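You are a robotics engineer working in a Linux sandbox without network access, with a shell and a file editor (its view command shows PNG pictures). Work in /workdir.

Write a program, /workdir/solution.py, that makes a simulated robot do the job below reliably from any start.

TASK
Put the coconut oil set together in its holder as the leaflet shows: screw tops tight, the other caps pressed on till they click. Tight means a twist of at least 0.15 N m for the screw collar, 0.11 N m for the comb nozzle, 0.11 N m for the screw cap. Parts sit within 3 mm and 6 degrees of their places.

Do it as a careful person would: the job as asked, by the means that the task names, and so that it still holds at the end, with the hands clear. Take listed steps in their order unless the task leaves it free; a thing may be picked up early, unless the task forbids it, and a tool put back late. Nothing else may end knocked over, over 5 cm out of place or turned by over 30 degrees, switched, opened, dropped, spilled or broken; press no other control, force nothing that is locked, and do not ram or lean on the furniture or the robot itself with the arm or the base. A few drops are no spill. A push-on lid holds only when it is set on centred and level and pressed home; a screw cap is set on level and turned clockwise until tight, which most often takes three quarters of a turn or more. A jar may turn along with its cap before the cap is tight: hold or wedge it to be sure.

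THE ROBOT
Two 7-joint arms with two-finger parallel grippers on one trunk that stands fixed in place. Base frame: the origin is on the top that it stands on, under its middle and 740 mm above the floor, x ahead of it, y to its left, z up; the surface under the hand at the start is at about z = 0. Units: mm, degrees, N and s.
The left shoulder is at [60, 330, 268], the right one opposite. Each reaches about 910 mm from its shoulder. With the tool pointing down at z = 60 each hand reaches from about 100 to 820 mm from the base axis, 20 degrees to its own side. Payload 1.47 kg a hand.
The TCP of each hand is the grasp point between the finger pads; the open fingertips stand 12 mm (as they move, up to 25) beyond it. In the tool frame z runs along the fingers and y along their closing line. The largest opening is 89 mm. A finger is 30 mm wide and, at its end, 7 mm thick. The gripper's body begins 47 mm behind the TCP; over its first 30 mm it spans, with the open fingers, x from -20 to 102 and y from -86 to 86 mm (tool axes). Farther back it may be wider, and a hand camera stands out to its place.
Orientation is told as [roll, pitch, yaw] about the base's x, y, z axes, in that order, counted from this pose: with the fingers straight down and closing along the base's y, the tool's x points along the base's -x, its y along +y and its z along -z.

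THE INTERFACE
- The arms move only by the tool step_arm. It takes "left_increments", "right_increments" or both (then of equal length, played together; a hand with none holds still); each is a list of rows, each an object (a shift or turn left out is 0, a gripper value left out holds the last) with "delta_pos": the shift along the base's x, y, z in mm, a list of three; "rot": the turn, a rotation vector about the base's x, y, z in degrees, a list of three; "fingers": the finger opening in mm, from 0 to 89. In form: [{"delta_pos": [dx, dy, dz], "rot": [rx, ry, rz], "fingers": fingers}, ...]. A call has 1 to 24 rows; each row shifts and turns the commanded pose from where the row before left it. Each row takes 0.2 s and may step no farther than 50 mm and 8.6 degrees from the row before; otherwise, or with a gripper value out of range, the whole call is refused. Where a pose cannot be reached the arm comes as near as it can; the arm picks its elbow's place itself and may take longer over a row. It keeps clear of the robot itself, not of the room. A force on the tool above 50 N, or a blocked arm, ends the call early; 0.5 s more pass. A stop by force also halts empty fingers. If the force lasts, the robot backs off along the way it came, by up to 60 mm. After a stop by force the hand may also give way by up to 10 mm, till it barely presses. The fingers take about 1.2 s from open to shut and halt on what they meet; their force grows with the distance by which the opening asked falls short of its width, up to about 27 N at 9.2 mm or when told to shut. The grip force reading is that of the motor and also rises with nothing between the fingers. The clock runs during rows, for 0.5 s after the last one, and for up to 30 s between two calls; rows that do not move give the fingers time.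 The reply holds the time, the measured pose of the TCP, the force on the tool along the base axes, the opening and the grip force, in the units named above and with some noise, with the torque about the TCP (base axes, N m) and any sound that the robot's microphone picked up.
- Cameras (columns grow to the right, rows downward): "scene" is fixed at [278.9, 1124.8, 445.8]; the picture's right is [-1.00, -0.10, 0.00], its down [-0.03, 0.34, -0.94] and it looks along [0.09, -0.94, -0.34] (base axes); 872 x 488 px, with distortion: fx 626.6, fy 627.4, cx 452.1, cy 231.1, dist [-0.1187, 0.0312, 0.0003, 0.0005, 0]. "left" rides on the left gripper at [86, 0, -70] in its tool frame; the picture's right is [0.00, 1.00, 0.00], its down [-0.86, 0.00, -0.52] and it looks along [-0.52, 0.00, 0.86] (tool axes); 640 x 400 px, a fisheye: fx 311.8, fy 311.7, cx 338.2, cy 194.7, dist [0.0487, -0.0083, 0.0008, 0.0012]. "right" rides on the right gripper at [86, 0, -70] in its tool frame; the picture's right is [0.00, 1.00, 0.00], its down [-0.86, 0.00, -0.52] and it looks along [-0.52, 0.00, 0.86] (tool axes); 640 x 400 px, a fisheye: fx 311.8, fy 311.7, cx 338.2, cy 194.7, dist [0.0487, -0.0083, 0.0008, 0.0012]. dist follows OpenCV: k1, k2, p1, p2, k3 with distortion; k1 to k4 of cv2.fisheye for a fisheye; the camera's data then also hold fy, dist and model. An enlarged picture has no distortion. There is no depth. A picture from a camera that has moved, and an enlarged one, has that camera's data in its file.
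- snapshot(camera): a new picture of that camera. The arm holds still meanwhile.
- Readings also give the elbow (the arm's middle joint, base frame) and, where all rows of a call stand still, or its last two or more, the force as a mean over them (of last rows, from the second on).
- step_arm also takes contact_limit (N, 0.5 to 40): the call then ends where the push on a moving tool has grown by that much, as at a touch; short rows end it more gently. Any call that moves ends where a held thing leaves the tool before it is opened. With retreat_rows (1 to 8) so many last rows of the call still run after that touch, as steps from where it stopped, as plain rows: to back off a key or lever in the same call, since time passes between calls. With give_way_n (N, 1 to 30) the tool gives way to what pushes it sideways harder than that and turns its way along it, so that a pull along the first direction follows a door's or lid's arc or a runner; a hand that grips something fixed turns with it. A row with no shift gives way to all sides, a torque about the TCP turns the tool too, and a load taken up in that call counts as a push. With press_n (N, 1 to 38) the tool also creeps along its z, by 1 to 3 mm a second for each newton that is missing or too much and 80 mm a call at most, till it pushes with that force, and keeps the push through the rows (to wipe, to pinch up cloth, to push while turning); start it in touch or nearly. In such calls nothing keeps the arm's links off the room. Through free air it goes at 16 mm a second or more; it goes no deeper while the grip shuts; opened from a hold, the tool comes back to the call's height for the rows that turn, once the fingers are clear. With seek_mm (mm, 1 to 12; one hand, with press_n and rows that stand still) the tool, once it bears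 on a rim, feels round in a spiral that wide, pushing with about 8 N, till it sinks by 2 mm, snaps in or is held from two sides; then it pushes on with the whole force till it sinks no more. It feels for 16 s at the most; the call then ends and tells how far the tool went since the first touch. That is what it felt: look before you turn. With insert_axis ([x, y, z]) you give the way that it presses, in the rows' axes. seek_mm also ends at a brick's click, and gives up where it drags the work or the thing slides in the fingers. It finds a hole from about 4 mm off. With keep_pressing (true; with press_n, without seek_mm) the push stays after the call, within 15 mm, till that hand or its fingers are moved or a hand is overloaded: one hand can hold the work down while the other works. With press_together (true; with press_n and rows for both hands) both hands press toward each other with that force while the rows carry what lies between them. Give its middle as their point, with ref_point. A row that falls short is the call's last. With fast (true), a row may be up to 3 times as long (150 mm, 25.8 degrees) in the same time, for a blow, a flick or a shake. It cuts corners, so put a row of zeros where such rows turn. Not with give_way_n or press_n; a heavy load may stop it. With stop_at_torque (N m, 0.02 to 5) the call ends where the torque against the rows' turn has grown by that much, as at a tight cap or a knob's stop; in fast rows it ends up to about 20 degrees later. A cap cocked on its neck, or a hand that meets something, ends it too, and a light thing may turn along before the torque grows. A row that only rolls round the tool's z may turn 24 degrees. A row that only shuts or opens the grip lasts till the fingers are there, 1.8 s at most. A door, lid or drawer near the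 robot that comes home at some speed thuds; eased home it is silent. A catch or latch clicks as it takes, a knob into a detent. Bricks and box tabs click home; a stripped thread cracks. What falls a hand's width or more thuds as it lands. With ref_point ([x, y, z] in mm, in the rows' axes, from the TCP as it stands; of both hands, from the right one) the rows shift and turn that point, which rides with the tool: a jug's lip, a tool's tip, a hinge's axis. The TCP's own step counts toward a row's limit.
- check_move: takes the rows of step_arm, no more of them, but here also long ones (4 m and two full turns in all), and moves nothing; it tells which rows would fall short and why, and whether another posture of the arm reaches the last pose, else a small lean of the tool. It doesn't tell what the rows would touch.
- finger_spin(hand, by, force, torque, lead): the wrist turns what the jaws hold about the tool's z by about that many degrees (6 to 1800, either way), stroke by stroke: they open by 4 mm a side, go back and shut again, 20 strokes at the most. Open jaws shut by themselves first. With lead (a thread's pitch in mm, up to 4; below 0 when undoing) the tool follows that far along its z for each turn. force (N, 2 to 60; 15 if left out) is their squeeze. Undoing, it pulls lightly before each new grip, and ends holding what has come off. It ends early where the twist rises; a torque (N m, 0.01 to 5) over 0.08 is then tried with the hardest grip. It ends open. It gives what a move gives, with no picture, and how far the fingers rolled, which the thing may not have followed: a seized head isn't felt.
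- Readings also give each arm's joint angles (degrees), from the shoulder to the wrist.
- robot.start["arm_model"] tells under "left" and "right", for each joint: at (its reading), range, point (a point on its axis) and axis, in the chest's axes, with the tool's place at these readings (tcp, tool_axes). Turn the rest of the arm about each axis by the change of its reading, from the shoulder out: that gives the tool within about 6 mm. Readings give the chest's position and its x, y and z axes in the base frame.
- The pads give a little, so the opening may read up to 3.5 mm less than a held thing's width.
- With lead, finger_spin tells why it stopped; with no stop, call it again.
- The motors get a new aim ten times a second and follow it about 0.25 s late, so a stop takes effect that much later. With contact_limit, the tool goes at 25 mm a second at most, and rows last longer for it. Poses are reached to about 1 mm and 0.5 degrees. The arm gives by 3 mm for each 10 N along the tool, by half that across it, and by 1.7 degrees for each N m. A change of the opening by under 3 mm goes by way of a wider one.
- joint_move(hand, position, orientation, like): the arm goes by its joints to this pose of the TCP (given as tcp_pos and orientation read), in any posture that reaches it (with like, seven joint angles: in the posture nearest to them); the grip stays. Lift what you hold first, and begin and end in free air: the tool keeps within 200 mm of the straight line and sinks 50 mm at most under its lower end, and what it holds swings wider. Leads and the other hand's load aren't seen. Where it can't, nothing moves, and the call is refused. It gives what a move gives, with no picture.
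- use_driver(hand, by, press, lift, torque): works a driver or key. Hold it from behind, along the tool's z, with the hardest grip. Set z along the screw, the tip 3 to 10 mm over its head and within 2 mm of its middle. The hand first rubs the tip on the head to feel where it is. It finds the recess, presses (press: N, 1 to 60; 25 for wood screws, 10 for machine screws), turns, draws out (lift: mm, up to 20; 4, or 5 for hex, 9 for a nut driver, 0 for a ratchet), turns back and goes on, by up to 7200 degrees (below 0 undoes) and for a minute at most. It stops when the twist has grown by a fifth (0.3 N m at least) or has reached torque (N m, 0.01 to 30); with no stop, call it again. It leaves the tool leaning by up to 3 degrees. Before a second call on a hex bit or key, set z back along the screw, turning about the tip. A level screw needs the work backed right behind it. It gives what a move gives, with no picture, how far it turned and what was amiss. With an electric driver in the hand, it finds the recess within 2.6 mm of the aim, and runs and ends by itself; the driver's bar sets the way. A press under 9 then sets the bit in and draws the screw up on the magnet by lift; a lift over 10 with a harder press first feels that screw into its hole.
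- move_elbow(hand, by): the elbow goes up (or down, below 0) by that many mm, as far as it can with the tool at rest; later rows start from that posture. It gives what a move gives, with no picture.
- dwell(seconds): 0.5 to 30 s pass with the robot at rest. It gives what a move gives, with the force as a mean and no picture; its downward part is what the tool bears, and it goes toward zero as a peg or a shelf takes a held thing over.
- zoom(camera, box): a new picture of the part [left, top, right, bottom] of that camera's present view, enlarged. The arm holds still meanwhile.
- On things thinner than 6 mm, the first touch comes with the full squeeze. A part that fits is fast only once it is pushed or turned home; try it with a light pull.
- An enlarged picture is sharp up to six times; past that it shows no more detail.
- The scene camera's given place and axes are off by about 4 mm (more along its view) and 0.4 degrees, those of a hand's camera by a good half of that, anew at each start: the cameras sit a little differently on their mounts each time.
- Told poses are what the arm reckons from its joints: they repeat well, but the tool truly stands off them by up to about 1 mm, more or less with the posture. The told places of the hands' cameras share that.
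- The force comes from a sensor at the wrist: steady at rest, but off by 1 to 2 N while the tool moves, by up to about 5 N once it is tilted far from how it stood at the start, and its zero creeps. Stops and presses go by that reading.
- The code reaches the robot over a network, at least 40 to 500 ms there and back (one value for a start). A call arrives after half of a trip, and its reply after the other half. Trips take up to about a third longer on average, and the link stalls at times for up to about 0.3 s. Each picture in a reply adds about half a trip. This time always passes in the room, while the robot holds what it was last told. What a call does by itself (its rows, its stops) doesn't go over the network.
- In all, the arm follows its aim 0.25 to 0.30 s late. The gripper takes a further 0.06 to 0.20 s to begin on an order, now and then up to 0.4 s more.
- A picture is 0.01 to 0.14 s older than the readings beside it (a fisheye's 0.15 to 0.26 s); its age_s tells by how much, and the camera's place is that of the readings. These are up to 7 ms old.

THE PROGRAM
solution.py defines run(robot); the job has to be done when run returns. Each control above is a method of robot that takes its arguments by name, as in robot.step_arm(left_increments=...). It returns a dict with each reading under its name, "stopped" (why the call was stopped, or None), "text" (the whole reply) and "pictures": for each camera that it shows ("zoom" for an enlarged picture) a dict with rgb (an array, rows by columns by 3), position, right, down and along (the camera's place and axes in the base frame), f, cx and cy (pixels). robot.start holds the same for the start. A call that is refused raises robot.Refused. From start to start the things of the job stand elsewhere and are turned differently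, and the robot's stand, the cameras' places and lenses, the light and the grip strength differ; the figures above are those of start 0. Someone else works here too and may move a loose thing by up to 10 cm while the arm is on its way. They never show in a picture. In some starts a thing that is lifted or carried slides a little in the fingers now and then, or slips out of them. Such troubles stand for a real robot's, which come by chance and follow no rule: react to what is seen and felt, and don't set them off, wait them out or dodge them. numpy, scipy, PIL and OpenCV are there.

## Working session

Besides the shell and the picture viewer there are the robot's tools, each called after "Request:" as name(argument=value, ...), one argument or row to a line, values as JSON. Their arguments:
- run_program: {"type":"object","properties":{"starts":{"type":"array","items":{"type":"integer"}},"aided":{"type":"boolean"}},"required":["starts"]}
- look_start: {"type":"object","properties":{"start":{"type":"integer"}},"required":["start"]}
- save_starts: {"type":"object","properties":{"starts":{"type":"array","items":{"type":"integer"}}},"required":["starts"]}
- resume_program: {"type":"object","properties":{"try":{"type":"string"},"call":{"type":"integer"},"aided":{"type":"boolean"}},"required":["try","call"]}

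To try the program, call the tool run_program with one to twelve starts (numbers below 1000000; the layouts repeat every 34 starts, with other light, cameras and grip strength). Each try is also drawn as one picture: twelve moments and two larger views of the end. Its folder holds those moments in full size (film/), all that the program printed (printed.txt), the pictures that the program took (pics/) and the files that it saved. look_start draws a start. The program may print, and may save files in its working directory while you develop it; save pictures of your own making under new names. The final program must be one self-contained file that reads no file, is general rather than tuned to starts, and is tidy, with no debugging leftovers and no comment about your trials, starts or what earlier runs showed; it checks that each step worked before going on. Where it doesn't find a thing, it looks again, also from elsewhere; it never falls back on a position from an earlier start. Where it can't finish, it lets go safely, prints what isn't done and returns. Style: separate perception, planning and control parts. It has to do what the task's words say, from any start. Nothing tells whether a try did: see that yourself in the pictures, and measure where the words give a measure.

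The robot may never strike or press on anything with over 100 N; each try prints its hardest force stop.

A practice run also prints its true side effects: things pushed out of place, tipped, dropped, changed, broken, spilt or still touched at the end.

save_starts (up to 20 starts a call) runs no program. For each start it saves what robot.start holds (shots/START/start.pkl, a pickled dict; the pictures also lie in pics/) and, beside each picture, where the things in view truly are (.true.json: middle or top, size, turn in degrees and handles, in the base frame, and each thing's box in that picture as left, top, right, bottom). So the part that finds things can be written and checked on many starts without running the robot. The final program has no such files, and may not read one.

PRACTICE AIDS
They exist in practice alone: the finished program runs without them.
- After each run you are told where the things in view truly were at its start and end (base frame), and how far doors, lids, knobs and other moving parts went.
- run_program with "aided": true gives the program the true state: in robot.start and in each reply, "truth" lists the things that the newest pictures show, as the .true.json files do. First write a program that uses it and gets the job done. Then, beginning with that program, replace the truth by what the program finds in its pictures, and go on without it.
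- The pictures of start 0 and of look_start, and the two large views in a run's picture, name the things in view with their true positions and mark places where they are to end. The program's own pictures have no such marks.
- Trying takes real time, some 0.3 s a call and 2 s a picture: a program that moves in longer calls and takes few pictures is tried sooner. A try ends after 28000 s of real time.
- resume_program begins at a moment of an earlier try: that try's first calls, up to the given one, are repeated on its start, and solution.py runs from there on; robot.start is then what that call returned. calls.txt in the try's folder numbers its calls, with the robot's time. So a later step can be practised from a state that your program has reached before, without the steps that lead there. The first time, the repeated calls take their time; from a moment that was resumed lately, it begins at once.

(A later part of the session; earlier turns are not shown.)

```bash
cd /workdir && cat src/00_head.py src/10_geometry.py src/20_robot.py src/25_parts.py
```

```text
"""Puts the coconut oil set together in its holder."""

import functools
import heapq
import itertools
from typing import NamedTuple

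import cv2
import numpy as np
from scipy import ndimage
from scipy.optimize import least_squares, minimize
from scipy.spatial import ConvexHull
from scipy.spatial.transform import Rotation


class Trouble(Exception):
    """A step did not work; the caller may try it again."""


# ======================================================================================
# Geometry
# ======================================================================================

UP = np.array([0.0, 0.0, 1.0])
FINGERS_DOWN = np.diag([-1.0, 1.0, -1.0])


def unit(v):
    v = np.asarray(v, float)
    return v / (np.linalg.norm(v, axis=-1, keepdims=True) + 1e-12)


def wrap(angle, period=360.0):
    return (angle + period / 2) % period - period / 2


def heading(v):
    return np.degrees(np.arctan2(v[..., 1], v[..., 0]))


def level(angle):
    """The horizontal unit vector with this heading."""
    return np.array([np.cos(np.radians(angle)), np.sin(np.radians(angle)), 0.0])


def turn(vector):
    """The rotation matrix of a rotation vector in degrees."""
    return Rotation.from_rotvec(vector, degrees=True).as_matrix()


def turn_vector(matrix):
    return Rotation.from_matrix(matrix).as_rotvec(degrees=True)


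class Pose:
    """A rigid placement; `a @ b` chains two of them, `a @ points` moves points."""

    def __init__(self, p=(0, 0, 0), R=None):
        self.p = np.array(p, float)
        self.R = np.eye(3) if R is None else np.array(R, float)

    @classmethod
    def upright(cls, p, yaw=0.0):
        return cls(p, turn(UP * yaw))

    @classmethod
    def tool(cls, p, facing, lean=0.0):
        """Fingers down with the camera towards `facing`; a lean > 0 lifts the camera."""
        return cls(p, turn(UP * (facing + 180)) @ turn([0, lean, 0]) @ FINGERS_DOWN)

    @classmethod
    def from_reading(cls, position, orientation):
        return cls(position, Rotation.from_euler("xyz", orientation, degrees=True).as_matrix() @ FINGERS_DOWN)

    def reading(self):
        return self.p.tolist(), Rotation.from_matrix(self.R @ FINGERS_DOWN).as_euler("xyz", degrees=True).tolist()

    def __matmul__(self, other):
        if isinstance(other, Pose):
            return Pose(self.R @ other.p + self.p, self.R @ other.R)
        return np.asarray(other, float) @ self.R.T + self.p

    def inverse(self):
        return Pose(-self.R.T @ self.p, self.R.T)

    def shifted(self, by):
        return Pose(self.p + by, self.R)

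    def turned(self, vector, about):
        rotation = turn(vector)
        return Pose(about + rotation @ (self.p - about), rotation @ self.R)

    @property
    def yaw(self):
        return float(heading(self.R[:, 0]))

    @property
    def tilt(self):
        return float(np.degrees(np.arccos(np.clip(self.R[2, 2], -1, 1))))


class Box:
    """A box that stands on its pose's origin."""

    def __init__(self, pose, size, pad=0.0):
        self.half = np.array(size, float) / 2
        self.pose, self.pad = pose @ Pose(UP * self.half[2]), pad

    def distance(self, points):
        d = np.abs((points - self.pose.p) @ self.pose.R) - self.half
        return np.linalg.norm(np.maximum(d, 0), axis=-1) + np.minimum(d.max(-1), 0) - self.pad

    def outline(self):
        return self.pose @ (np.array(list(itertools.product((-1, 1), repeat=3))) * self.half)


class Cylinder:
    """A cylinder round its pose's z, between two heights."""

    def __init__(self, pose, radius, low, high, pad=0.0):
        self.pose, self.radius, self.low, self.high, self.pad = pose, radius, low, high, pad

    def distance(self, points):
        local = (points - self.pose.p) @ self.pose.R
        out = np.hypot(local[..., 0], local[..., 1]) - self.radius
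        over = np.maximum(self.low - local[..., 2], local[..., 2] - self.high)
        return np.hypot(np.maximum(out, 0), np.maximum(over, 0)) + np.minimum(np.maximum(out, over), 0) - self.pad

    def outline(self):
        return self.pose @ [self.radius * level(a) + UP * z for z in (self.low, self.high) for a in range(0, 360, 30)]


class Capsule:
    def __init__(self, a, b, radius, pad=0.0):
        self.a, self.b, self.radius, self.pad = np.array(a, float), np.array(b, float), radius, pad

    def distance(self, points):
        return segment_distance(points, self.a, self.b) - self.radius - self.pad

    def outline(self):
        ball = unit([v for v in itertools.product((-1, 0, 1), repeat=3) if any(v)]) * self.radius
        return np.vstack([self.a + ball, self.b + ball])


class Hull:
    """The convex hull of some corners."""

    def __init__(self, corners, pad=0.0):
        self.corners, self.pad = np.array(corners, float), pad
        self.faces = np.unique(ConvexHull(self.corners).equations.round(6), axis=0)

    def distance(self, points):
        return (points @ self.faces[:, :3].T + self.faces[:, 3]).max(-1) - self.pad

    def outline(self):
        return self.corners


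class Wall:
    """All that lies beyond a plane."""

    def __init__(self, normal, offset):
        self.normal, self.offset = normal, offset

    def distance(self, points):
        return self.offset - points @ self.normal


def segment_distance(points, a, b):
    along, offset = b - a, points - a
    share = np.clip((offset * along).sum(-1) / ((along * along).sum(-1) + 1e-9), 0, 1)
    return np.linalg.norm(offset - share[..., None] * along, axis=-1)


# ======================================================================================
# The robot's own shape and kinematics
# ======================================================================================

HANDS = ("left", "right")
FULL_OPENING = 89.0
PALM = -48.0
FINGER_HALF_WIDTH = 15.0
SELF_GAP = 12.0
JOINT_STIFFNESS = np.array([550, 1200, 1000, 800, 500, 800, 500]) * 1000.0
TOOL_SOFTNESS = np.array([0.15, 0.15, 0.3])


def fingertip(opening):
    """How far the fingertips stand beyond the TCP; they swing on 55 mm links."""
    return float(np.sqrt(55.0 ** 2 - (opening / 2 - 9.0) ** 2) - 30.0)


@functools.lru_cache(maxsize=None)
def hand_balls(opening):
    """Balls (x, y, z, radius) that fill the gripper, in the tool frame."""
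    tip, half = fingertip(opening), opening / 2
    pivot = np.array([half + 14, tip - 46])
    knuckle = np.array([np.interp(opening, [0, 40, 60, 89], [44, 62, 69, 78]),
                        np.interp(opening, [0, 40, 60, 89], [-42, -50, -57, -69])])
    balls = []
    for side in (-1, 1):
        balls += [(x, side * (half + 3.5), tip - z, 3.5) for x in (-12, -6, 0, 6, 12) for z in (3.5, 9)]
        balls += [(x, side * (half + 7.5), tip - z, 7.5) for x in (-9, 0, 9) for z in (17, 27, 37, 46)]
        balls += [(0, side * y, z, 10) for y, z in np.linspace(pivot, knuckle, 4)[1:]]
        balls += [(0, side * (knuckle[0] + 45) / 2, (knuckle[1] - 85) / 2, 10)]
        balls += [(x, side * y, PALM - 10, 10) for x in (-14, 14) for y in (8, 25, 42)]
        balls += [(0, side * 26, -80, 28), (0, side * 20, -105, 34), (0, side * 13, -132, 38)]
        balls += [(-43, side * 7, z, 18) for z in (-96, -112)] + [(0, side * 44, -172, 14)]
    balls += [(0, 0, z, 40) for z in (-160, -190, -220, -250)] + [(93, 0, -85, 19)]
    balls += [(x, 0, z, 8) for x, z in np.linspace((42, -125), (78, -100), 4)]
    return np.array(balls, float)


def stand_solids(shoulders):
    """The mast between the arms and the arms' fixed columns."""
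    mast = Pose((0, 10, 0))
    solids = [Cylinder(mast, 52, 0, 52, SELF_GAP), Cylinder(mast, 40, 0, 80, SELF_GAP),
              Box(mast.shifted([-20, 0, 76]), (194, 66, 26), SELF_GAP),
              Cylinder(mast.shifted([-80, 0, 0]), 38, 76, 114, SELF_GAP),
              Capsule((-12, 10, 98), (-230, 10, 990), 20, SELF_GAP)]
    for x, y, _ in shoulders:
        foot = Pose((x, y, 0))
        solids += [Cylinder(foot, 49, 0, 230, SELF_GAP), Cylinder(foot, 64, 0, 12, SELF_GAP),
                   Box(foot.shifted([-75, 0, 5]), (64, 56, 38), SELF_GAP)]
    return solids


class Chain:
    """One arm's kinematics; joint angles come in batches, one posture a row."""

    def __init__(self, model, chest):
        self.at = np.array(model["at"], float)
        self.low, self.high = np.array(model["range"], float).T
        self.points = chest @ model["point"]
        self.axes = unit(model["axis"]) @ chest.R.T
        self.tool = chest @ Pose(model["tcp"], Rotation.from_matrix(np.transpose(model["tool_axes"])).as_matrix())
        self.skews = np.array([np.cross(np.eye(3), axis) for axis in self.axes])
        self.shoulder = self.points[0]
        self.sense = float(np.sign(self.axes[0, 2]))

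    def forward(self, q):
        """The tool's positions and axes, and a point on and the axis of every joint."""
        angles = np.radians(np.atleast_2d(q) - self.at)[..., None, None]
        R, t = np.tile(np.eye(3), (len(angles), 1, 1)), np.zeros((len(angles), 3))
        points, axes = [], []
        for i, skew in enumerate(self.skews):
            points.append(R @ self.points[i] + t)
            axes.append(R @ self.axes[i])
            R = R @ (np.eye(3) + np.sin(angles[:, i]) * skew + (1 - np.cos(angles[:, i])) * (skew @ skew))
            t = points[-1] - R @ self.points[i]
        return R @ self.tool.p + t, R @ self.tool.R, np.stack(points, 1), np.stack(axes, 1)

    def pose(self, q):
        p, R = self.forward(q)[:2]
        return Pose(p[0], R[0])

    def solve(self, p, R, seeds, rounds=25):
        """The postures nearest to the seeds that bring the tool to p and R, and which do."""
        q = np.array(np.atleast_2d(seeds), float)
        for done in range(rounds + 1):
            at, axes_now, points, axes = self.forward(q)
            miss = np.c_[(p - at) / 300, Rotation.from_matrix(R @ axes_now.transpose(0, 2, 1)).as_rotvec()]
            reached = np.linalg.norm(miss, axis=1) < 1e-3
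            if done == rounds or reached.all():
                return q, reached
            J = np.concatenate([np.cross(axes, at[:, None] - points) / 300, axes], 2)
            step = np.degrees(J @ np.linalg.solve(J.transpose(0, 2, 1) @ J + 2e-4 * np.eye(6), miss[..., None]))[..., 0]
            q = np.clip(q + step * np.minimum(1, 20 / (np.abs(step).max(1, keepdims=True) + 1e-9)),
                        self.low + 4, self.high - 4)

    def give(self, q, force):
        """How far a force on the tool shifts (mm) and turns (degrees) it."""
        at, R, points, axes = (v[0] for v in self.forward(q))
        levers = np.cross(axes, at - points)
        bends = levers @ force / JOINT_STIFFNESS
        return bends @ levers + R @ (force @ R * TOOL_SOFTNESS), np.degrees(bends @ axes)

    def seed(self, pose, swing=0.0):
        """A first guess with the elbow up, or swung to one side."""
        wrist = pose.p - 247 * pose.R[:, 2] - self.shoulder
        azimuth = heading(wrist)
        outward, rise = np.hypot(*wrist[:2]) - 76, wrist[2]
        span = np.clip(np.hypot(outward, rise), 150, 640)
        lean = 90 - np.degrees(np.arctan2(rise, outward) + np.arccos((298 ** 2 + span ** 2 - 351 ** 2) / (596 * span)))
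        bend = 180 - np.degrees(np.arccos((298 ** 2 + 351 ** 2 - span ** 2) / (596 * 351)))
        q = np.array([0, lean - 10, 0, min(bend + 23, 176), 0, 167 - lean - bend, 0], float)
        facing = heading(np.cross(pose.R[:, 1], -UP))
        q[[0, 2, 6]] = self.sense * np.array([wrap(azimuth + swing), -swing, -wrap(facing - azimuth)])
        return np.clip(q, self.low + 4, self.high - 4)

    def links(self, q):
        """The tool's positions and axes, and the links as capsules (ends, ends, radii), shoulder first."""
        p, R, points, axes = self.forward(q)
        shoulder, elbow, wrist = points[:, 0], points[:, 3], points[:, 4]
        side, hinge, nod = self.sense * axes[:, 1], self.sense * axes[:, 3], axes[:, 5]
        upper, fore = unit(points[:, 2] - shoulder), axes[:, 4]
        fore = fore * np.sign(((wrist - elbow) * fore).sum(1, keepdims=True))
        corners = [shoulder - 16 * side, shoulder + 65 * side, shoulder + 65 * side + 110 * upper,
                   shoulder + 110 * upper, shoulder + 200 * upper - 15 * hinge, elbow + 8 * hinge,
                   elbow - 80 * hinge, wrist - 270 * fore - 10 * hinge, wrist - 130 * fore, wrist - 28 * nod,
                   wrist + 28 * nod, p - 247 * R[:, :, 2]]
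        radii = np.array([52, 52, 50, 48, 48, 48, 50, 44, 44, 43, 41], float)
        corners = np.stack(corners, 1)
        return p, R, (corners[:, :-1], corners[:, 1:], radii)

    def solids(self, q, opening):
        """The whole arm in one posture, as an obstacle."""
        p, R, (starts, ends, radii) = self.links(q)
        tool = Pose(p[0], R[0])
        wide = max(52.0, opening / 2 + 45)
        hand = [((0, 0, -247), (0, 0, -80), 54), ((40, 0, -125), (93, 0, -85), 20), ((0, 0, -80), (0, 0, 10), 25),
                ((0, 25 - wide, -55), (0, wide - 25, -55), 28)]
        hand += [((0, y, -40), (0, y, 10), 18) for y in (-opening / 2 - 7, opening / 2 + 7)]
        return ([Capsule(a, b, r, SELF_GAP) for a, b, r in zip(starts[0], ends[0], radii)]
                + [Capsule(tool @ a, tool @ b, r, SELF_GAP) for a, b, r in hand])


# ======================================================================================
# The set
# ======================================================================================

class Part(NamedTuple):
    """One part of the set. Heights count from a part's foot, along its axis."""

    title: str
    onto: str           # what it is fitted to
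    how: str            # "set", "press" or "screw"
    seat: float         # the height of its foot over that thing's foot when it is home
    travel: float       # how far above its seat it may first bear, once it has found its way
    width: float        # between the fingers
    reach: float        # the height that the fingertips go down to
    waist: float        # the height at which it is gripped when it lies
    twist: float = 0.0  # what counts as tight, in N m


PARTS = {
    "brown": Part("brown bottle", "holder", "set", 8, 2.5, 42, 48, 42),
    "white": Part("white bottle", "holder", "set", 8, 2.5, 36, 55, 52),
    "blue": Part("blue bottle", "holder", "set", 8, 2.5, 28, 36, 38),
    "pump": Part("pump", "brown", "set", 29.7, 2.5, 12, 62.5, 66),
    "roller": Part("roller ball insert", "blue", "press", 66, 3.5, 15, 7.5, 11),
    "cap": Part("screw cap", "blue", "screw", 60.3, 9.0, 23, 8, 21, 0.11),
    "collar": Part("screw collar", "brown", "screw", 76.5, 9.0, 27, 3, 9, 0.15),
    "nozzle": Part("comb nozzle", "white", "screw", 87, 9.0, 27, 4, 8, 0.11),
    "tip": Part("tip cap", "nozzle", "press", 62, 4.0, 13, 3, 11),
    "button": Part("pump button", "pump", "press", 75.5, 4.0, 16, 3, 11),
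    "hood": Part("pump hood", "collar", "press", 15.5, 3.0, 26, 12, 25),
}
```

```bash
cd /workdir && cat src/30_camera.py src/32_colours.py src/34_shapes.py src/35_things.py src/36_fitting.py src/40_survey.py
```

```text
# ======================================================================================
# Perception: pictures
# ======================================================================================

class Picture:
    """An image with its camera's pose and lens."""

    def __init__(self, data, pose=None):
        self.rgb = np.ascontiguousarray(data["rgb"][..., :3])
        self.height, self.width = self.rgb.shape[:2]
        told = Rotation.from_matrix(np.transpose([data["right"], data["down"], data["along"]])).as_matrix()
        self.pose = pose or Pose(data["position"], told)
        self.focus = np.array([data["f"], data.get("fy", data["f"])])
        self.dist = np.array(data["dist"], float) if data.get("dist") is not None else None
        self.centre = np.array([data["cx"], data["cy"]]) - (0.0 if self.dist is None else 0.5)
        self.fisheye = data.get("model") == "fisheye"
        self.spread_edges = {}

    def project(self, points):
        """Pixels of points; points far outside the lens's field land far outside the image."""
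        x, y, z = np.moveaxis((np.asarray(points, float) - self.pose.p) @ self.pose.R, -1, 0)
        off = np.hypot(x, y) + 1e-9
        angle = np.arctan2(off, z)
        if self.fisheye:
            near = np.minimum(angle, 1.4)
            radius = angle * (1 + np.polyval(np.r_[self.dist[3::-1], 0], near ** 2))
        else:
            radius = np.tan(np.minimum(angle, 1.5))
            if self.dist is not None:
                radius = radius * (1 + np.polyval([self.dist[4], self.dist[1], self.dist[0], 0], np.minimum(radius, 1) ** 2))
        return np.stack([x, y], -1) * (radius / off)[..., None] * self.focus + self.centre

    def rays(self, pixels):
        """Unit directions of pixels."""
        flat = (np.asarray(pixels, float) - self.centre) / self.focus
        radius = np.linalg.norm(flat, axis=-1, keepdims=True) + 1e-9
        angles = np.linspace(0, 1.4 if self.fisheye else 1.3, 1500)
        table = (self.project(self.pose @ np.c_[np.sin(angles), 0 * angles, np.cos(angles)])[:, 0]
                 - self.centre[0]) / self.focus[0]
        angle = np.interp(radius, table, angles)
        return np.concatenate([flat / radius * np.sin(angle), np.cos(angle)], -1) @ self.pose.R.T

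    def inside(self, pixels, border=0):
        return ((pixels >= border) & (pixels <= [self.width - 1 - border, self.height - 1 - border])).all(-1)

    def box_round(self, points, most=6.0):
        """The part of the view to enlarge so as to see these points."""
        pixels = self.project(points)
        size = np.array([self.width, self.height], float)
        half = np.maximum((pixels.max(0) - pixels.min(0)) / 2, size / most / 2)
        middle = (pixels.max(0) + pixels.min(0)) / 2
        low, high = np.clip(middle - half, 0, size - 8), np.clip(middle + half, 8, size)
        return [int(round(v)) for v in (*low, *high)]

    def slopes(self):
        """Colour gradients along the columns and rows, in units of what makes a clear edge."""
        smooth = cv2.GaussianBlur(np.sqrt(self.rgb.astype(np.float32) + 12), (0, 0), 1.0)
        slopes = [cv2.Sobel(smooth, cv2.CV_32F, *order, ksize=1) for order in ((1, 0), (0, 1))]
        grain = np.median(np.linalg.norm(np.dstack(slopes), axis=2))
        return [slope / (0.1 + 2 * grain) for slope in slopes]

    def edges_near(self, pixels, normals, width):
        """How far along its normal each pixel's likeliest edge lies, and how clear that is (0 to 1)."""
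        steps = np.arange(-np.ceil(2.5 * width), np.ceil(2.5 * width) + 1)
        tangents = normals[:, ::-1] * [1, -1]
        spots = (pixels[:, None, None] + steps[:, None, None] * normals[:, None, None]
                 + np.array([-2, 0, 2])[:, None] * tangents[:, None, None]).astype(np.float32).reshape(len(pixels), -1, 2)
        dx, dy = (cv2.remap(slope, spots, None, cv2.INTER_LINEAR).reshape(len(pixels), -1, 3, 3).mean(2) for slope in self.slopes)
        across, along = (np.linalg.norm(dx * v[:, :1, None] + dy * v[:, 1:, None], axis=2) for v in (normals, tangents))
        before, here, after = across[:, :-2], across[:, 1:-1], across[:, 2:]
        clear = np.maximum(here - 2 * along[:, 1:-1], 0) * ((here >= before) & (here > after))
        offsets = steps[1:-1] + 0.5 * (after - before) / np.maximum(2 * here - before - after, 1e-6)
        best = np.argmax(np.sqrt(clear) * np.exp(-(steps[1:-1] / width) ** 2 / 2), 1)[:, None]
        clear, offsets = (np.take_along_axis(v, best, 1)[:, 0] for v in (clear, offsets))
        return np.where(clear > 0, offsets, 0), clear ** 2 / (clear ** 2 + 1)

    def directed_edges(self):
        """The clearness of edges, sorted into eight directions."""
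        dx, dy = self.slopes
        xx, yy, xy = (cv2.blur((a * b).sum(2), (3, 3)) for a, b in ((dx, dx), (dy, dy), (dx, dy)))
        power, angle = np.hypot(xx - yy, 2 * xy), np.arctan2(2 * xy, xx - yy)
        clear = power / (power + 4)
        return [clear * np.exp(4 * (np.cos(angle - k * np.pi / 4) - 1)).astype(np.float32) for k in range(8)]

    def edginess(self, pixels, normals, blur):
        """How clear an edge with these normals runs within `blur` pixels of each pixel."""
        shrink = max(1, int(blur / 2))
        if (shrink, round(blur / shrink)) not in self.spread_edges:
            size = shrink * round(blur / shrink) | 1
            maps = [cv2.dilate(edges, np.ones((size, size)))[::shrink, ::shrink] for edges in self.directed_edges]
            maps = [cv2.GaussianBlur(m, (0, 0), 0.8) - 0.6 * cv2.GaussianBlur(m, (0, 0), 6) for m in maps]
            self.spread_edges[shrink, round(blur / shrink)] = np.pad(maps, ((0, 0), (1, 1), (1, 1)))
        maps = self.spread_edges[shrink, round(blur / shrink)]
        spots = np.clip(pixels / shrink + 1.5, 0, np.array(maps.shape[:0:-1]) - 1).astype(int)
        return maps[np.round(heading(normals) / 22.5).astype(int) % 8, spots[..., 1], spots[..., 0]]


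def tints(rgb):
    """Blueness, greenness and lightness of every pixel, on a logarithmic scale."""
    red, green, blue = np.moveaxis(np.log(cv2.GaussianBlur(rgb.astype(np.float32), (0, 0), 0.8) + 6), -1, 0)
    return np.dstack([blue - red, green - (red + blue) / 2, (red + green + blue) / 3])


def table_tint(rgb):
    """The tint of the table, which is the bluest large area in a wide view."""
    pixels = tints(rgb)[::4, ::4].reshape(-1, 3)
    pixels = pixels[pixels[:, 2] > np.percentile(pixels[:, 2], 80) - 0.9]
    tint = np.median(pixels[pixels[:, 0] > np.percentile(pixels[:, 0], 92) - 0.1], 0)
    for _ in range(3):
        tint = np.median(pixels[np.abs(pixels[:, 0] - tint[0]) < 0.09], 0)
    return tint


COLOURS = {
    "table": ((-0.13, 0.18), (-0.07, 0.07), (-0.75, 1.0)),
    "pale": ((-0.56, -0.19), (-0.11, 0.08), (-0.45, 1.2)),
    "dark": ((-0.5, -0.05), (-0.1, 0.1), (-3.0, -0.6)),
    "brown": ((-1.2, -0.45), (-0.15, 0.06), (-1.4, -0.3)),
    "blue": ((0.15, 1.2), (-0.15, 0.07), (-1.4, -0.25)),
    "green": ((-0.8, -0.15), (0.22, 0.9), (-1.6, 0.0)),
    "red": ((-2.0, -0.7), (-0.9, -0.2), (-1.5, 0.2)),
    "gold": ((-2.2, -0.6), (0.14, 0.5), (-1.6, 0.4)),
    "orange": ((-1.6, -0.9), (-0.04, 0.15), (-1.0, 0.3)),
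    "wood": ((-1.3, -0.65), (0.02, 0.22), (-0.8, 0.6)),
}
COLOUR_EDGES = np.array([0.08, 0.05, 0.2], np.float32)


def likeness(relative_tints, colour):
    """How well tints, less the table's, match a colour: 1 within its ranges, fading to 0 beyond them."""
    low, high = np.array(COLOURS[colour], np.float32).T
    return np.clip(np.minimum(relative_tints - low, high - relative_tints) / COLOUR_EDGES + 0.5, 0, 1).prod(-1)


# ======================================================================================
# Perception: shapes and their edges
# ======================================================================================

ROUND = 48


def circle(radius, z):
    angles = np.linspace(0, 2 * np.pi, ROUND, endpoint=False)
    return np.c_[radius * np.cos(angles), radius * np.sin(angles), np.full(ROUND, z)]


def rectangle(x, y, z, rounding=0.0):
    """A ring of corners; x and y are (from, to)."""
    corners = []
    for k, (cx, cy) in enumerate(((x[1], y[1]), (x[0], y[1]), (x[0], y[0]), (x[1], y[0]))):
        middle = np.array([cx, cy, z]) - rounding * np.sqrt(2) * level(90 * k + 45)
        corners += [middle + rounding * level(90 * k + a) for a in (np.linspace(0, 90, 5) if rounding else (0,))]
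    return np.array(corners)


def lathe(*profile):
    """A convex solid of revolution from (radius, height) pairs, bottom first."""
    return Piece([circle(r, z) for r, z in profile])


def cuboid(x, y, z, creases=True):
    return Piece([rectangle(x, y, height) for height in z], creases)


class Piece:
    """A convex solid spanned by rings of corners, with its edges and the faces beside them."""

    def __init__(self, rings, creases=True):
        self.rings = rings = np.array(rings, float)
        after = np.roll(rings, -1, 1)
        sides = unit(np.cross(after[1:] - rings[:-1], rings[1:] - after[:-1]))
        ends = [unit(np.cross(rings[k], after[k]).sum(0)) * sign for k, sign in ((0, -1), (-1, 1))]
        faces = np.concatenate([np.broadcast_to(ends[0], rings[:1].shape), sides, np.broadcast_to(ends[1], rings[:1].shape)])
        self.edges = np.concatenate([np.stack([rings, after, faces[:-1], faces[1:]], 2),
                                     np.stack([rings[:-1], rings[1:], np.roll(sides, 1, 1), sides], 2)]).reshape(-1, 4, 3)
        self.sharp = creases & ((self.edges[:, 2] * self.edges[:, 3]).sum(1) < 0.8)
        self.normals = np.vstack([sides.reshape(-1, 3), ends])
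        self.offsets = (self.normals * np.vstack([rings[:-1].reshape(-1, 3), rings[0, 0], rings[-1, 0]])).sum(1)
        self.middle = (rings.max((0, 1)) + rings.min((0, 1))) / 2
        self.reach = np.linalg.norm(rings - self.middle, axis=2).max()

    def solid(self, pose, pad):
        """The cylinder or the hull that stands for the piece as an obstacle."""
        corners = self.rings.reshape(-1, 3)
        low, high = corners.min(0), corners.max(0)
        if self.rings.shape[1] == ROUND:
            return Cylinder(pose, high[0], low[2], high[2], pad)
        if self.rings.shape[1] == 4 and np.ptp(self.rings[..., :2], axis=0).any():
            return Hull(pose @ corners, pad)
        return Box(pose @ Pose([*self.middle[:2], low[2]]), high - low, pad)

    def hides(self, points, eye, grown):
        hidden = segment_distance(self.middle, points, eye) < self.reach + 2 * max(grown, 0)
        outside = points[hidden] @ self.normals.T - self.offsets - grown
        change = (eye - points[hidden]) @ self.normals.T
        crossing = -outside / np.where(np.abs(change) < 1e-9, 1e-9, change)
        enters = np.where(change < 0, crossing, 0).max(1, initial=0)
        hidden[hidden] = enters < np.where(change >= 0, crossing, 1).min(1, initial=1)
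        return hidden


class Shape:
    """Convex pieces, and lines that lie on their faces: (corners, the face's normal) each."""

    def __init__(self, pieces, lines=()):
        self.pieces = pieces
        marks = [np.stack(np.broadcast_arrays(corners[:-1], corners[1:], normal, normal), 1) for corners, normal in lines]
        self.edges = np.concatenate([piece.edges for piece in pieces] + marks)
        self.sharp = np.concatenate([piece.sharp for piece in pieces] + [np.ones(len(m), bool) for m in marks])
        self.corners = np.vstack([piece.rings.reshape(-1, 3) for piece in pieces])
        self.middle = (self.corners.max(0) + self.corners.min(0)) / 2
        self.height = self.corners[:, 2].max()

    def hides(self, pose, points, eye, grown):
        """Which points the shape, at this pose and grown by so much, hides from the eye."""
        back = pose.inverse()
        points, eye = back @ points, back @ eye
        return np.any([piece.hides(points, eye, grown) for piece in self.pieces], 0)

    def outline(self, pose, picture, covers=(), count=300):
        """Points on the edges that the picture should show, and the edges' directions, in the shape's frame."""
        eye = pose.inverse() @ picture.pose.p
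        a, b, one, other = np.moveaxis(self.edges, 1, 0)
        sight = unit(eye - a)
        facing = np.stack([(one * sight).sum(1), (other * sight).sum(1)])
        shown = (facing.prod(0) < 0) | (self.sharp & (facing.min(0) > 0.08))
        a, b = a[shown], b[shown]
        lengths = np.r_[0, np.cumsum(np.linalg.norm(np.cross(b - a, sight[shown]), axis=1) / np.linalg.norm(eye - a, axis=1))]
        at = np.interp((np.arange(8 * count) + 0.5) / (8 * count) * lengths[-1], lengths, np.arange(len(lengths)))
        index = np.minimum(at.astype(int), len(a) - 1)
        points = a[index] + (at - index)[:, None] * (b - a)[index]
        seen = np.flatnonzero(picture.inside(picture.project(pose @ points), 3))
        seen = seen[::max(1, len(seen) // count)]
        seen = seen[~self.hides(Pose(), points[seen], eye, -0.1)]
        for shape, place in covers:
            seen = seen[~shape.hides(place, pose @ points[seen], picture.pose.p, 0.3)]
        return points[seen], unit(b - a)[index[seen]]


def loop(corners, normal=UP):
    return np.vstack([corners, corners[:1]]), np.array(normal, float)


@functools.lru_cache(maxsize=64)
def finger_shape(opening):
    """The fingers' ends as the hand camera sees them, in the tool frame."""
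    tip, half, pieces = np.sqrt(55.9 ** 2 - (opening / 2 - 8.5) ** 2) - 30.9, opening / 2, []
    for side in (-1, 1):
        for width, end, layer, chamfer in ((15.7, -2.0, (0.13, 2.2), 2.75), (16.4, -0.73, (2.1, 6.9), 2.75),
                                           (8.3, -12.44, (6.0, 13.87), 0.01)):
            y = sorted(side * (half + v) for v in layer)
            pieces.append(Piece([rectangle((-x, x), y, tip + z) for x, z in
                                 ((width, -38), (width, end - chamfer), (width - chamfer, end))], creases=False))
    return Shape(pieces)


@functools.lru_cache(maxsize=64)
def knuckle_shape(opening):
    """What else of the gripper hides things from the hand camera, in the tool frame."""
    tip, half = fingertip(opening), opening / 2
    pieces = [cuboid((-21, 21), (-52, 52), (-130, PALM + 1))]
    for side in (-1, 1):
        spans = ((-75, (8, 90)), (tip - 58, (max(half - 16, 4), half + 36)), (tip - 37, (half, half + 20)))
        pieces.append(Piece([rectangle((-17, 18), sorted(side * v for v in y), z) for z, y in spans[::2]]))
    return Shape(pieces)


def bottle_shape(width, shoulder, neck, bore, label):
    half, top, bend = width / 2, shoulder + 14, 3.9
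    rings = [(bend * np.sin(a), bend - bend * np.cos(a)) for a in np.linspace(0.2, np.pi / 2, 4)]
    rings += [(r, shoulder - z) for r, z in rings[::-1]]
    body = Piece([rectangle(*[(bend - r - half, half + r - bend)] * 2, z, r) for r, z in rings])
    reach, low = label
    stripes = [(turn(UP * a) @ [[half + 0.3] * 2, [-reach, reach], [low + z] * 2]).T for a in range(0, 360, 90)
               for z in (0, 2.4, 27.6, 30)]
    return Shape([body, lathe((neck, shoulder - 1), (neck, top))],
                 [loop(circle(bore, top))] + [(ends, unit(ends.sum(0) * [1, 1, 0])) for ends in stripes])


def rounded(radius, height, rounding):
    """The profile of a cylinder whose top edge is rounded."""
    return [(radius, 0)] + [(radius - rounding * (1 - np.cos(a)), height - rounding * (1 - np.sin(a)))
                            for a in np.linspace(0, np.pi / 2, 5)]


def mouth(radius):
    """The rim of the opening in a part's underside."""
    return loop(circle(radius, 0), -UP)


POCKETS = {"brown": (-82.25, 43.55), "white": (0.0, 37.55), "blue": (78.2, 29.55)}
BLOCK_HOLES = (Pose((-26, 0, 8)), Pose((26, 0, 8)))
SHAPES = {
    "leaflet": Shape([Piece([rectangle((-210, 210), (-97, 97), 0), rectangle((-210, 210), (38, 42), 266)])]),
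    "block": Shape([cuboid((-50.5, 50.5), (-20.3, 20.3), (5, 66)), cuboid((-58, 58), (-28, 28), (0, 6))]),
    "holder": Shape([cuboid((-125, 125), (-40, 40), (0, 32))],
                    [loop(rectangle((x - w / 2, x + w / 2), (-w / 2, w / 2), 32)) for x, w in POCKETS.values()]),
    "brown": bottle_shape(42, 74, 9.35, 7.15, (17, 36.8)),
    "white": bottle_shape(36, 84, 9.35, 7.15, (14.5, 46.8)),
    "blue": bottle_shape(28, 58, 7.35, 5.15, (11.4, 22.6)),
    "pump": Shape([lathe((1.55, 0), (1.55, 33)), lathe((1.55, 32), (4.45, 38), (4.45, 58)), lathe((9.55, 58), (9.55, 59.5)),
                   lathe((6.2, 59), (5.3, 71.5)), lathe((2, 71), (2, 82.4), (1.4, 83))]),
    "roller": Shape([lathe((3.9, 0), (4.75, 0.85), (4.75, 6.5)), lathe((7.42, 6), (7.42, 14.1), (5.0, 16.6)),
                     lathe((5, 15), (4.3, 16.6), (2.5, 18.3), (0.5, 19))]),
    "collar": Shape([lathe((13.1, 0), (13.1, 14.9)), lathe((10.55, 14), (10.55, 19.9), (9.57, 21))],
                    [loop(circle(6.87, 21)), mouth(10.6)]),
    "nozzle": Shape([lathe((13.48, 0), (13.48, 13.9), (5.45, 19.85)), lathe((5.45, 19.8), (4.5, 62)),
                     lathe((2.8, 61), (2.8, 70.5), (1.85, 72)), cuboid((4, 20.5), (-0.7, 0.7), (24.5, 56), creases=False)],
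                    [mouth(10.6)]),
    "cap": Shape([lathe(*rounded(11.5, 29, 1.3))], [mouth(8.5)]),
    "tip": Shape([lathe(*rounded(6.35, 16, 1.4))], [mouth(3.2)]),
    "button": Shape([lathe(*rounded(7.9, 16, 0.95))], [mouth(2.3)]),
    "hood": Shape([lathe(*rounded(13.15, 34, 1.05))], [mouth(10.7)]),
}


# ======================================================================================
# Perception: fitting a shape to the edges in pictures
# ======================================================================================

class Fit:
    """A pose found in pictures, and the share of the shape's edges that they bear out."""

    def __init__(self, pose, support=0.0, count=0):
        self.pose, self.support, self.count = pose, support, count


class Fitter:
    """Fits one shape; `views` pairs each picture with the (shape, pose) of what may cover it.

    A change of pose has six numbers: a shift in mm and a turn in degrees about the shape's middle,
    both in `axes`. `slack` tells how large each of them may be; 0 fixes it.
    """

    def __init__(self, shape, views, axes=np.eye(3)):
        self.shape, self.views, self.axes = shape, views, axes

    def changed(self, pose, change):
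        return pose.turned(self.axes @ change[3:], pose @ self.shape.middle).shifted(self.axes @ change[:3])

    def edges(self, pose, count):
        """For each view: the picture, the points on the edges, their pixels and the normals there."""
        for picture, covers in self.views:
            points, along = self.shape.outline(pose, picture, covers, count)
            if len(points):
                pixels = picture.project(pose @ points)
                tangent = unit(picture.project(pose @ (points + 0.1 * along)) - pixels)
                yield picture, pose @ points, pixels, tangent[:, ::-1] * [1, -1]

    def search(self, pose, slack, step, keep=3):
        """The best few poses on a grid whose steps move the shape by about `step` mm."""
        middle = pose @ self.shape.middle
        arm = np.linalg.norm(self.shape.corners - self.shape.middle, axis=1).mean()
        steps = np.r_[[step] * 3, [np.degrees(step / arm)] * 3]
        grid = np.stack(np.meshgrid(*[np.arange(-n, n + 1) * s for n, s in zip(np.round(slack / steps), steps)],
                                    indexing="ij"), -1)
        changes = grid.reshape(-1, 6)
        rotations = turn(changes[:, 3:] @ self.axes.T).astype(np.float32)
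        centres = (middle + changes[:, :3] @ self.axes.T).astype(np.float32)
        score = np.zeros(len(changes))
        for picture, points, _, normals in self.edges(pose, 130):
            blur = step * picture.focus[0] / np.linalg.norm(middle - picture.pose.p)
            moved = (points - middle).astype(np.float32) @ rotations.transpose(0, 2, 1) + centres[:, None]
            score += picture.edginess(picture.project(moved), normals, blur).sum(1)
        score = score.reshape(grid.shape[:-1])
        peaks = np.flatnonzero(score == ndimage.maximum_filter(score, 3))
        return [self.changed(pose, changes[i]) for i in peaks[np.argsort(-score.ravel()[peaks])][:keep]]

    def refine(self, pose, slack, reach, prior=None):
        """Draws the shape onto the edges that lie within about `reach` mm."""
        free, prior = np.asarray(slack) > 0, prior or pose
        weights = 1 / np.asarray(slack, float)[free]
        support = count = 0
        for share in (1, 1, 0.6, 0.4, 0.25, 0.15, 0.1):
            middle = pose @ self.shape.middle
            spent = np.r_[(middle - prior @ self.shape.middle) @ self.axes, turn_vector(pose.R @ prior.R.T) @ self.axes]
            rows, misses, support, count = [np.diag(weights)], [-spent[free] * weights], 0, 0
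            for picture, points, pixels, normals in self.edges(pose, 300):
                scale = picture.focus[0] / np.linalg.norm(middle - picture.pose.p)
                width = max(share * reach * scale, 1.2)
                offsets, strength = picture.edges_near(pixels, normals, width)
                pull = np.stack([((picture.project(points + 0.05 * axis) - pixels) * normals).sum(1) / 0.05
                                 for axis in self.axes.T], 1)
                J = np.c_[pull, np.radians(np.cross((points - middle) @ self.axes, pull))][:, free]
                trust = np.sqrt(strength) / (1 + (offsets / width) ** 2) / (2 * width)
                rows.append(J * trust[:, None])
                misses.append(offsets * trust)
                support += (strength * np.exp(-(offsets / max(0.2 * scale, 1.2)) ** 2 / 2)).sum()
                count += len(points)
            change = np.zeros(6)
            change[free] = np.linalg.lstsq(np.vstack(rows), np.concatenate(misses), rcond=None)[0]
            pose = self.changed(pose, change)
        return Fit(pose, support / max(count, 1), count)

    def find(self, pose, span, step, slack=None, keep=3):
        """Searches within `span` of the pose and refines what it finds."""
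        span = np.array(span, float)
        slack = span if slack is None else np.array(slack, float)
        fits = [self.refine(found, slack, 1.2 * step, pose) for found in self.search(pose, span, step, keep)]
        return max(fits, key=lambda fit: fit.support)


# ======================================================================================
# Perception: finding things on the table by their colours
# ======================================================================================

CELL = 4.0


class View:
    """A wide picture with its colours taken relative to the table's, and the robot's solids at that time."""

    def __init__(self, picture, tint, robot_solids=()):
        self.picture, self.robot_solids = picture, list(robot_solids)
        self.tints = (tints(picture.rgb) - tint).astype(np.float16)

    def sample(self, image, points):
        return cv2.remap(image, self.picture.project(points).astype(np.float32), None, cv2.INTER_LINEAR)

    def bare_table(self):
        """The large areas of the table's colour."""
        smooth = cv2.blur(self.tints.astype(np.float32), (3, 3))
        mask = cv2.morphologyEx((likeness(smooth, "table") > 0.5).astype(np.uint8), cv2.MORPH_OPEN, np.ones((5, 5)))
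        return large_parts(mask, 0.015 * mask.size).astype(np.uint8)


def large_parts(mask, least):
    labels = ndimage.label(mask)[0]
    return (np.bincount(labels.ravel()) > least)[labels] & (labels > 0)


class Table:
    """The rectangle of the table top, with a grid of cells on it."""

    def __init__(self, views):
        plane = np.stack(np.meshgrid(np.arange(-800, 1400, 8.0), np.arange(-1300, 1300, 8.0), [0], indexing="ij"), -1)[:, :, 0]
        seen = plane[large_parts(sum(view.sample(view.bare_table(), plane) for view in views) > 0, 500)]
        if len(seen) < 2000:
            raise Trouble("the table is not in sight")
        angles = np.arange(-45, 45, 0.5)
        yaw = min(angles, key=lambda a: np.prod(np.ptp(np.percentile(seen[::3] @ turn(UP * a), [0.3, 99.7], 0), axis=0)[:2]))
        low, high = np.percentile(seen @ turn(UP * yaw), [0.05, 99.95], 0)
        self.pose, self.half = Pose.upright(turn(UP * yaw) @ (low + high) / 2, yaw), (high - low)[:2] / 2
        along = [np.arange(-half, half, CELL) for half in self.half]
        self.cells = self.pose @ np.stack(np.meshgrid(*along, [0], indexing="ij"), -1)[:, :, 0]

    def walls(self):
        """Nothing is known to be free beyond the edges that lie ahead of the robot."""
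        edges = [(sign * self.pose.R[:, k], self.half[k]) for k in (0, 1) for sign in (-1, 1)]
        return [Wall(normal, normal @ self.pose.p + half - 20) for normal, half in edges if normal[0] > 0.5]

    def margin(self, points):
        """How far inside the table's edges the points lie."""
        return (self.half - np.abs((self.pose.inverse() @ points)[..., :2])).min(-1)
```

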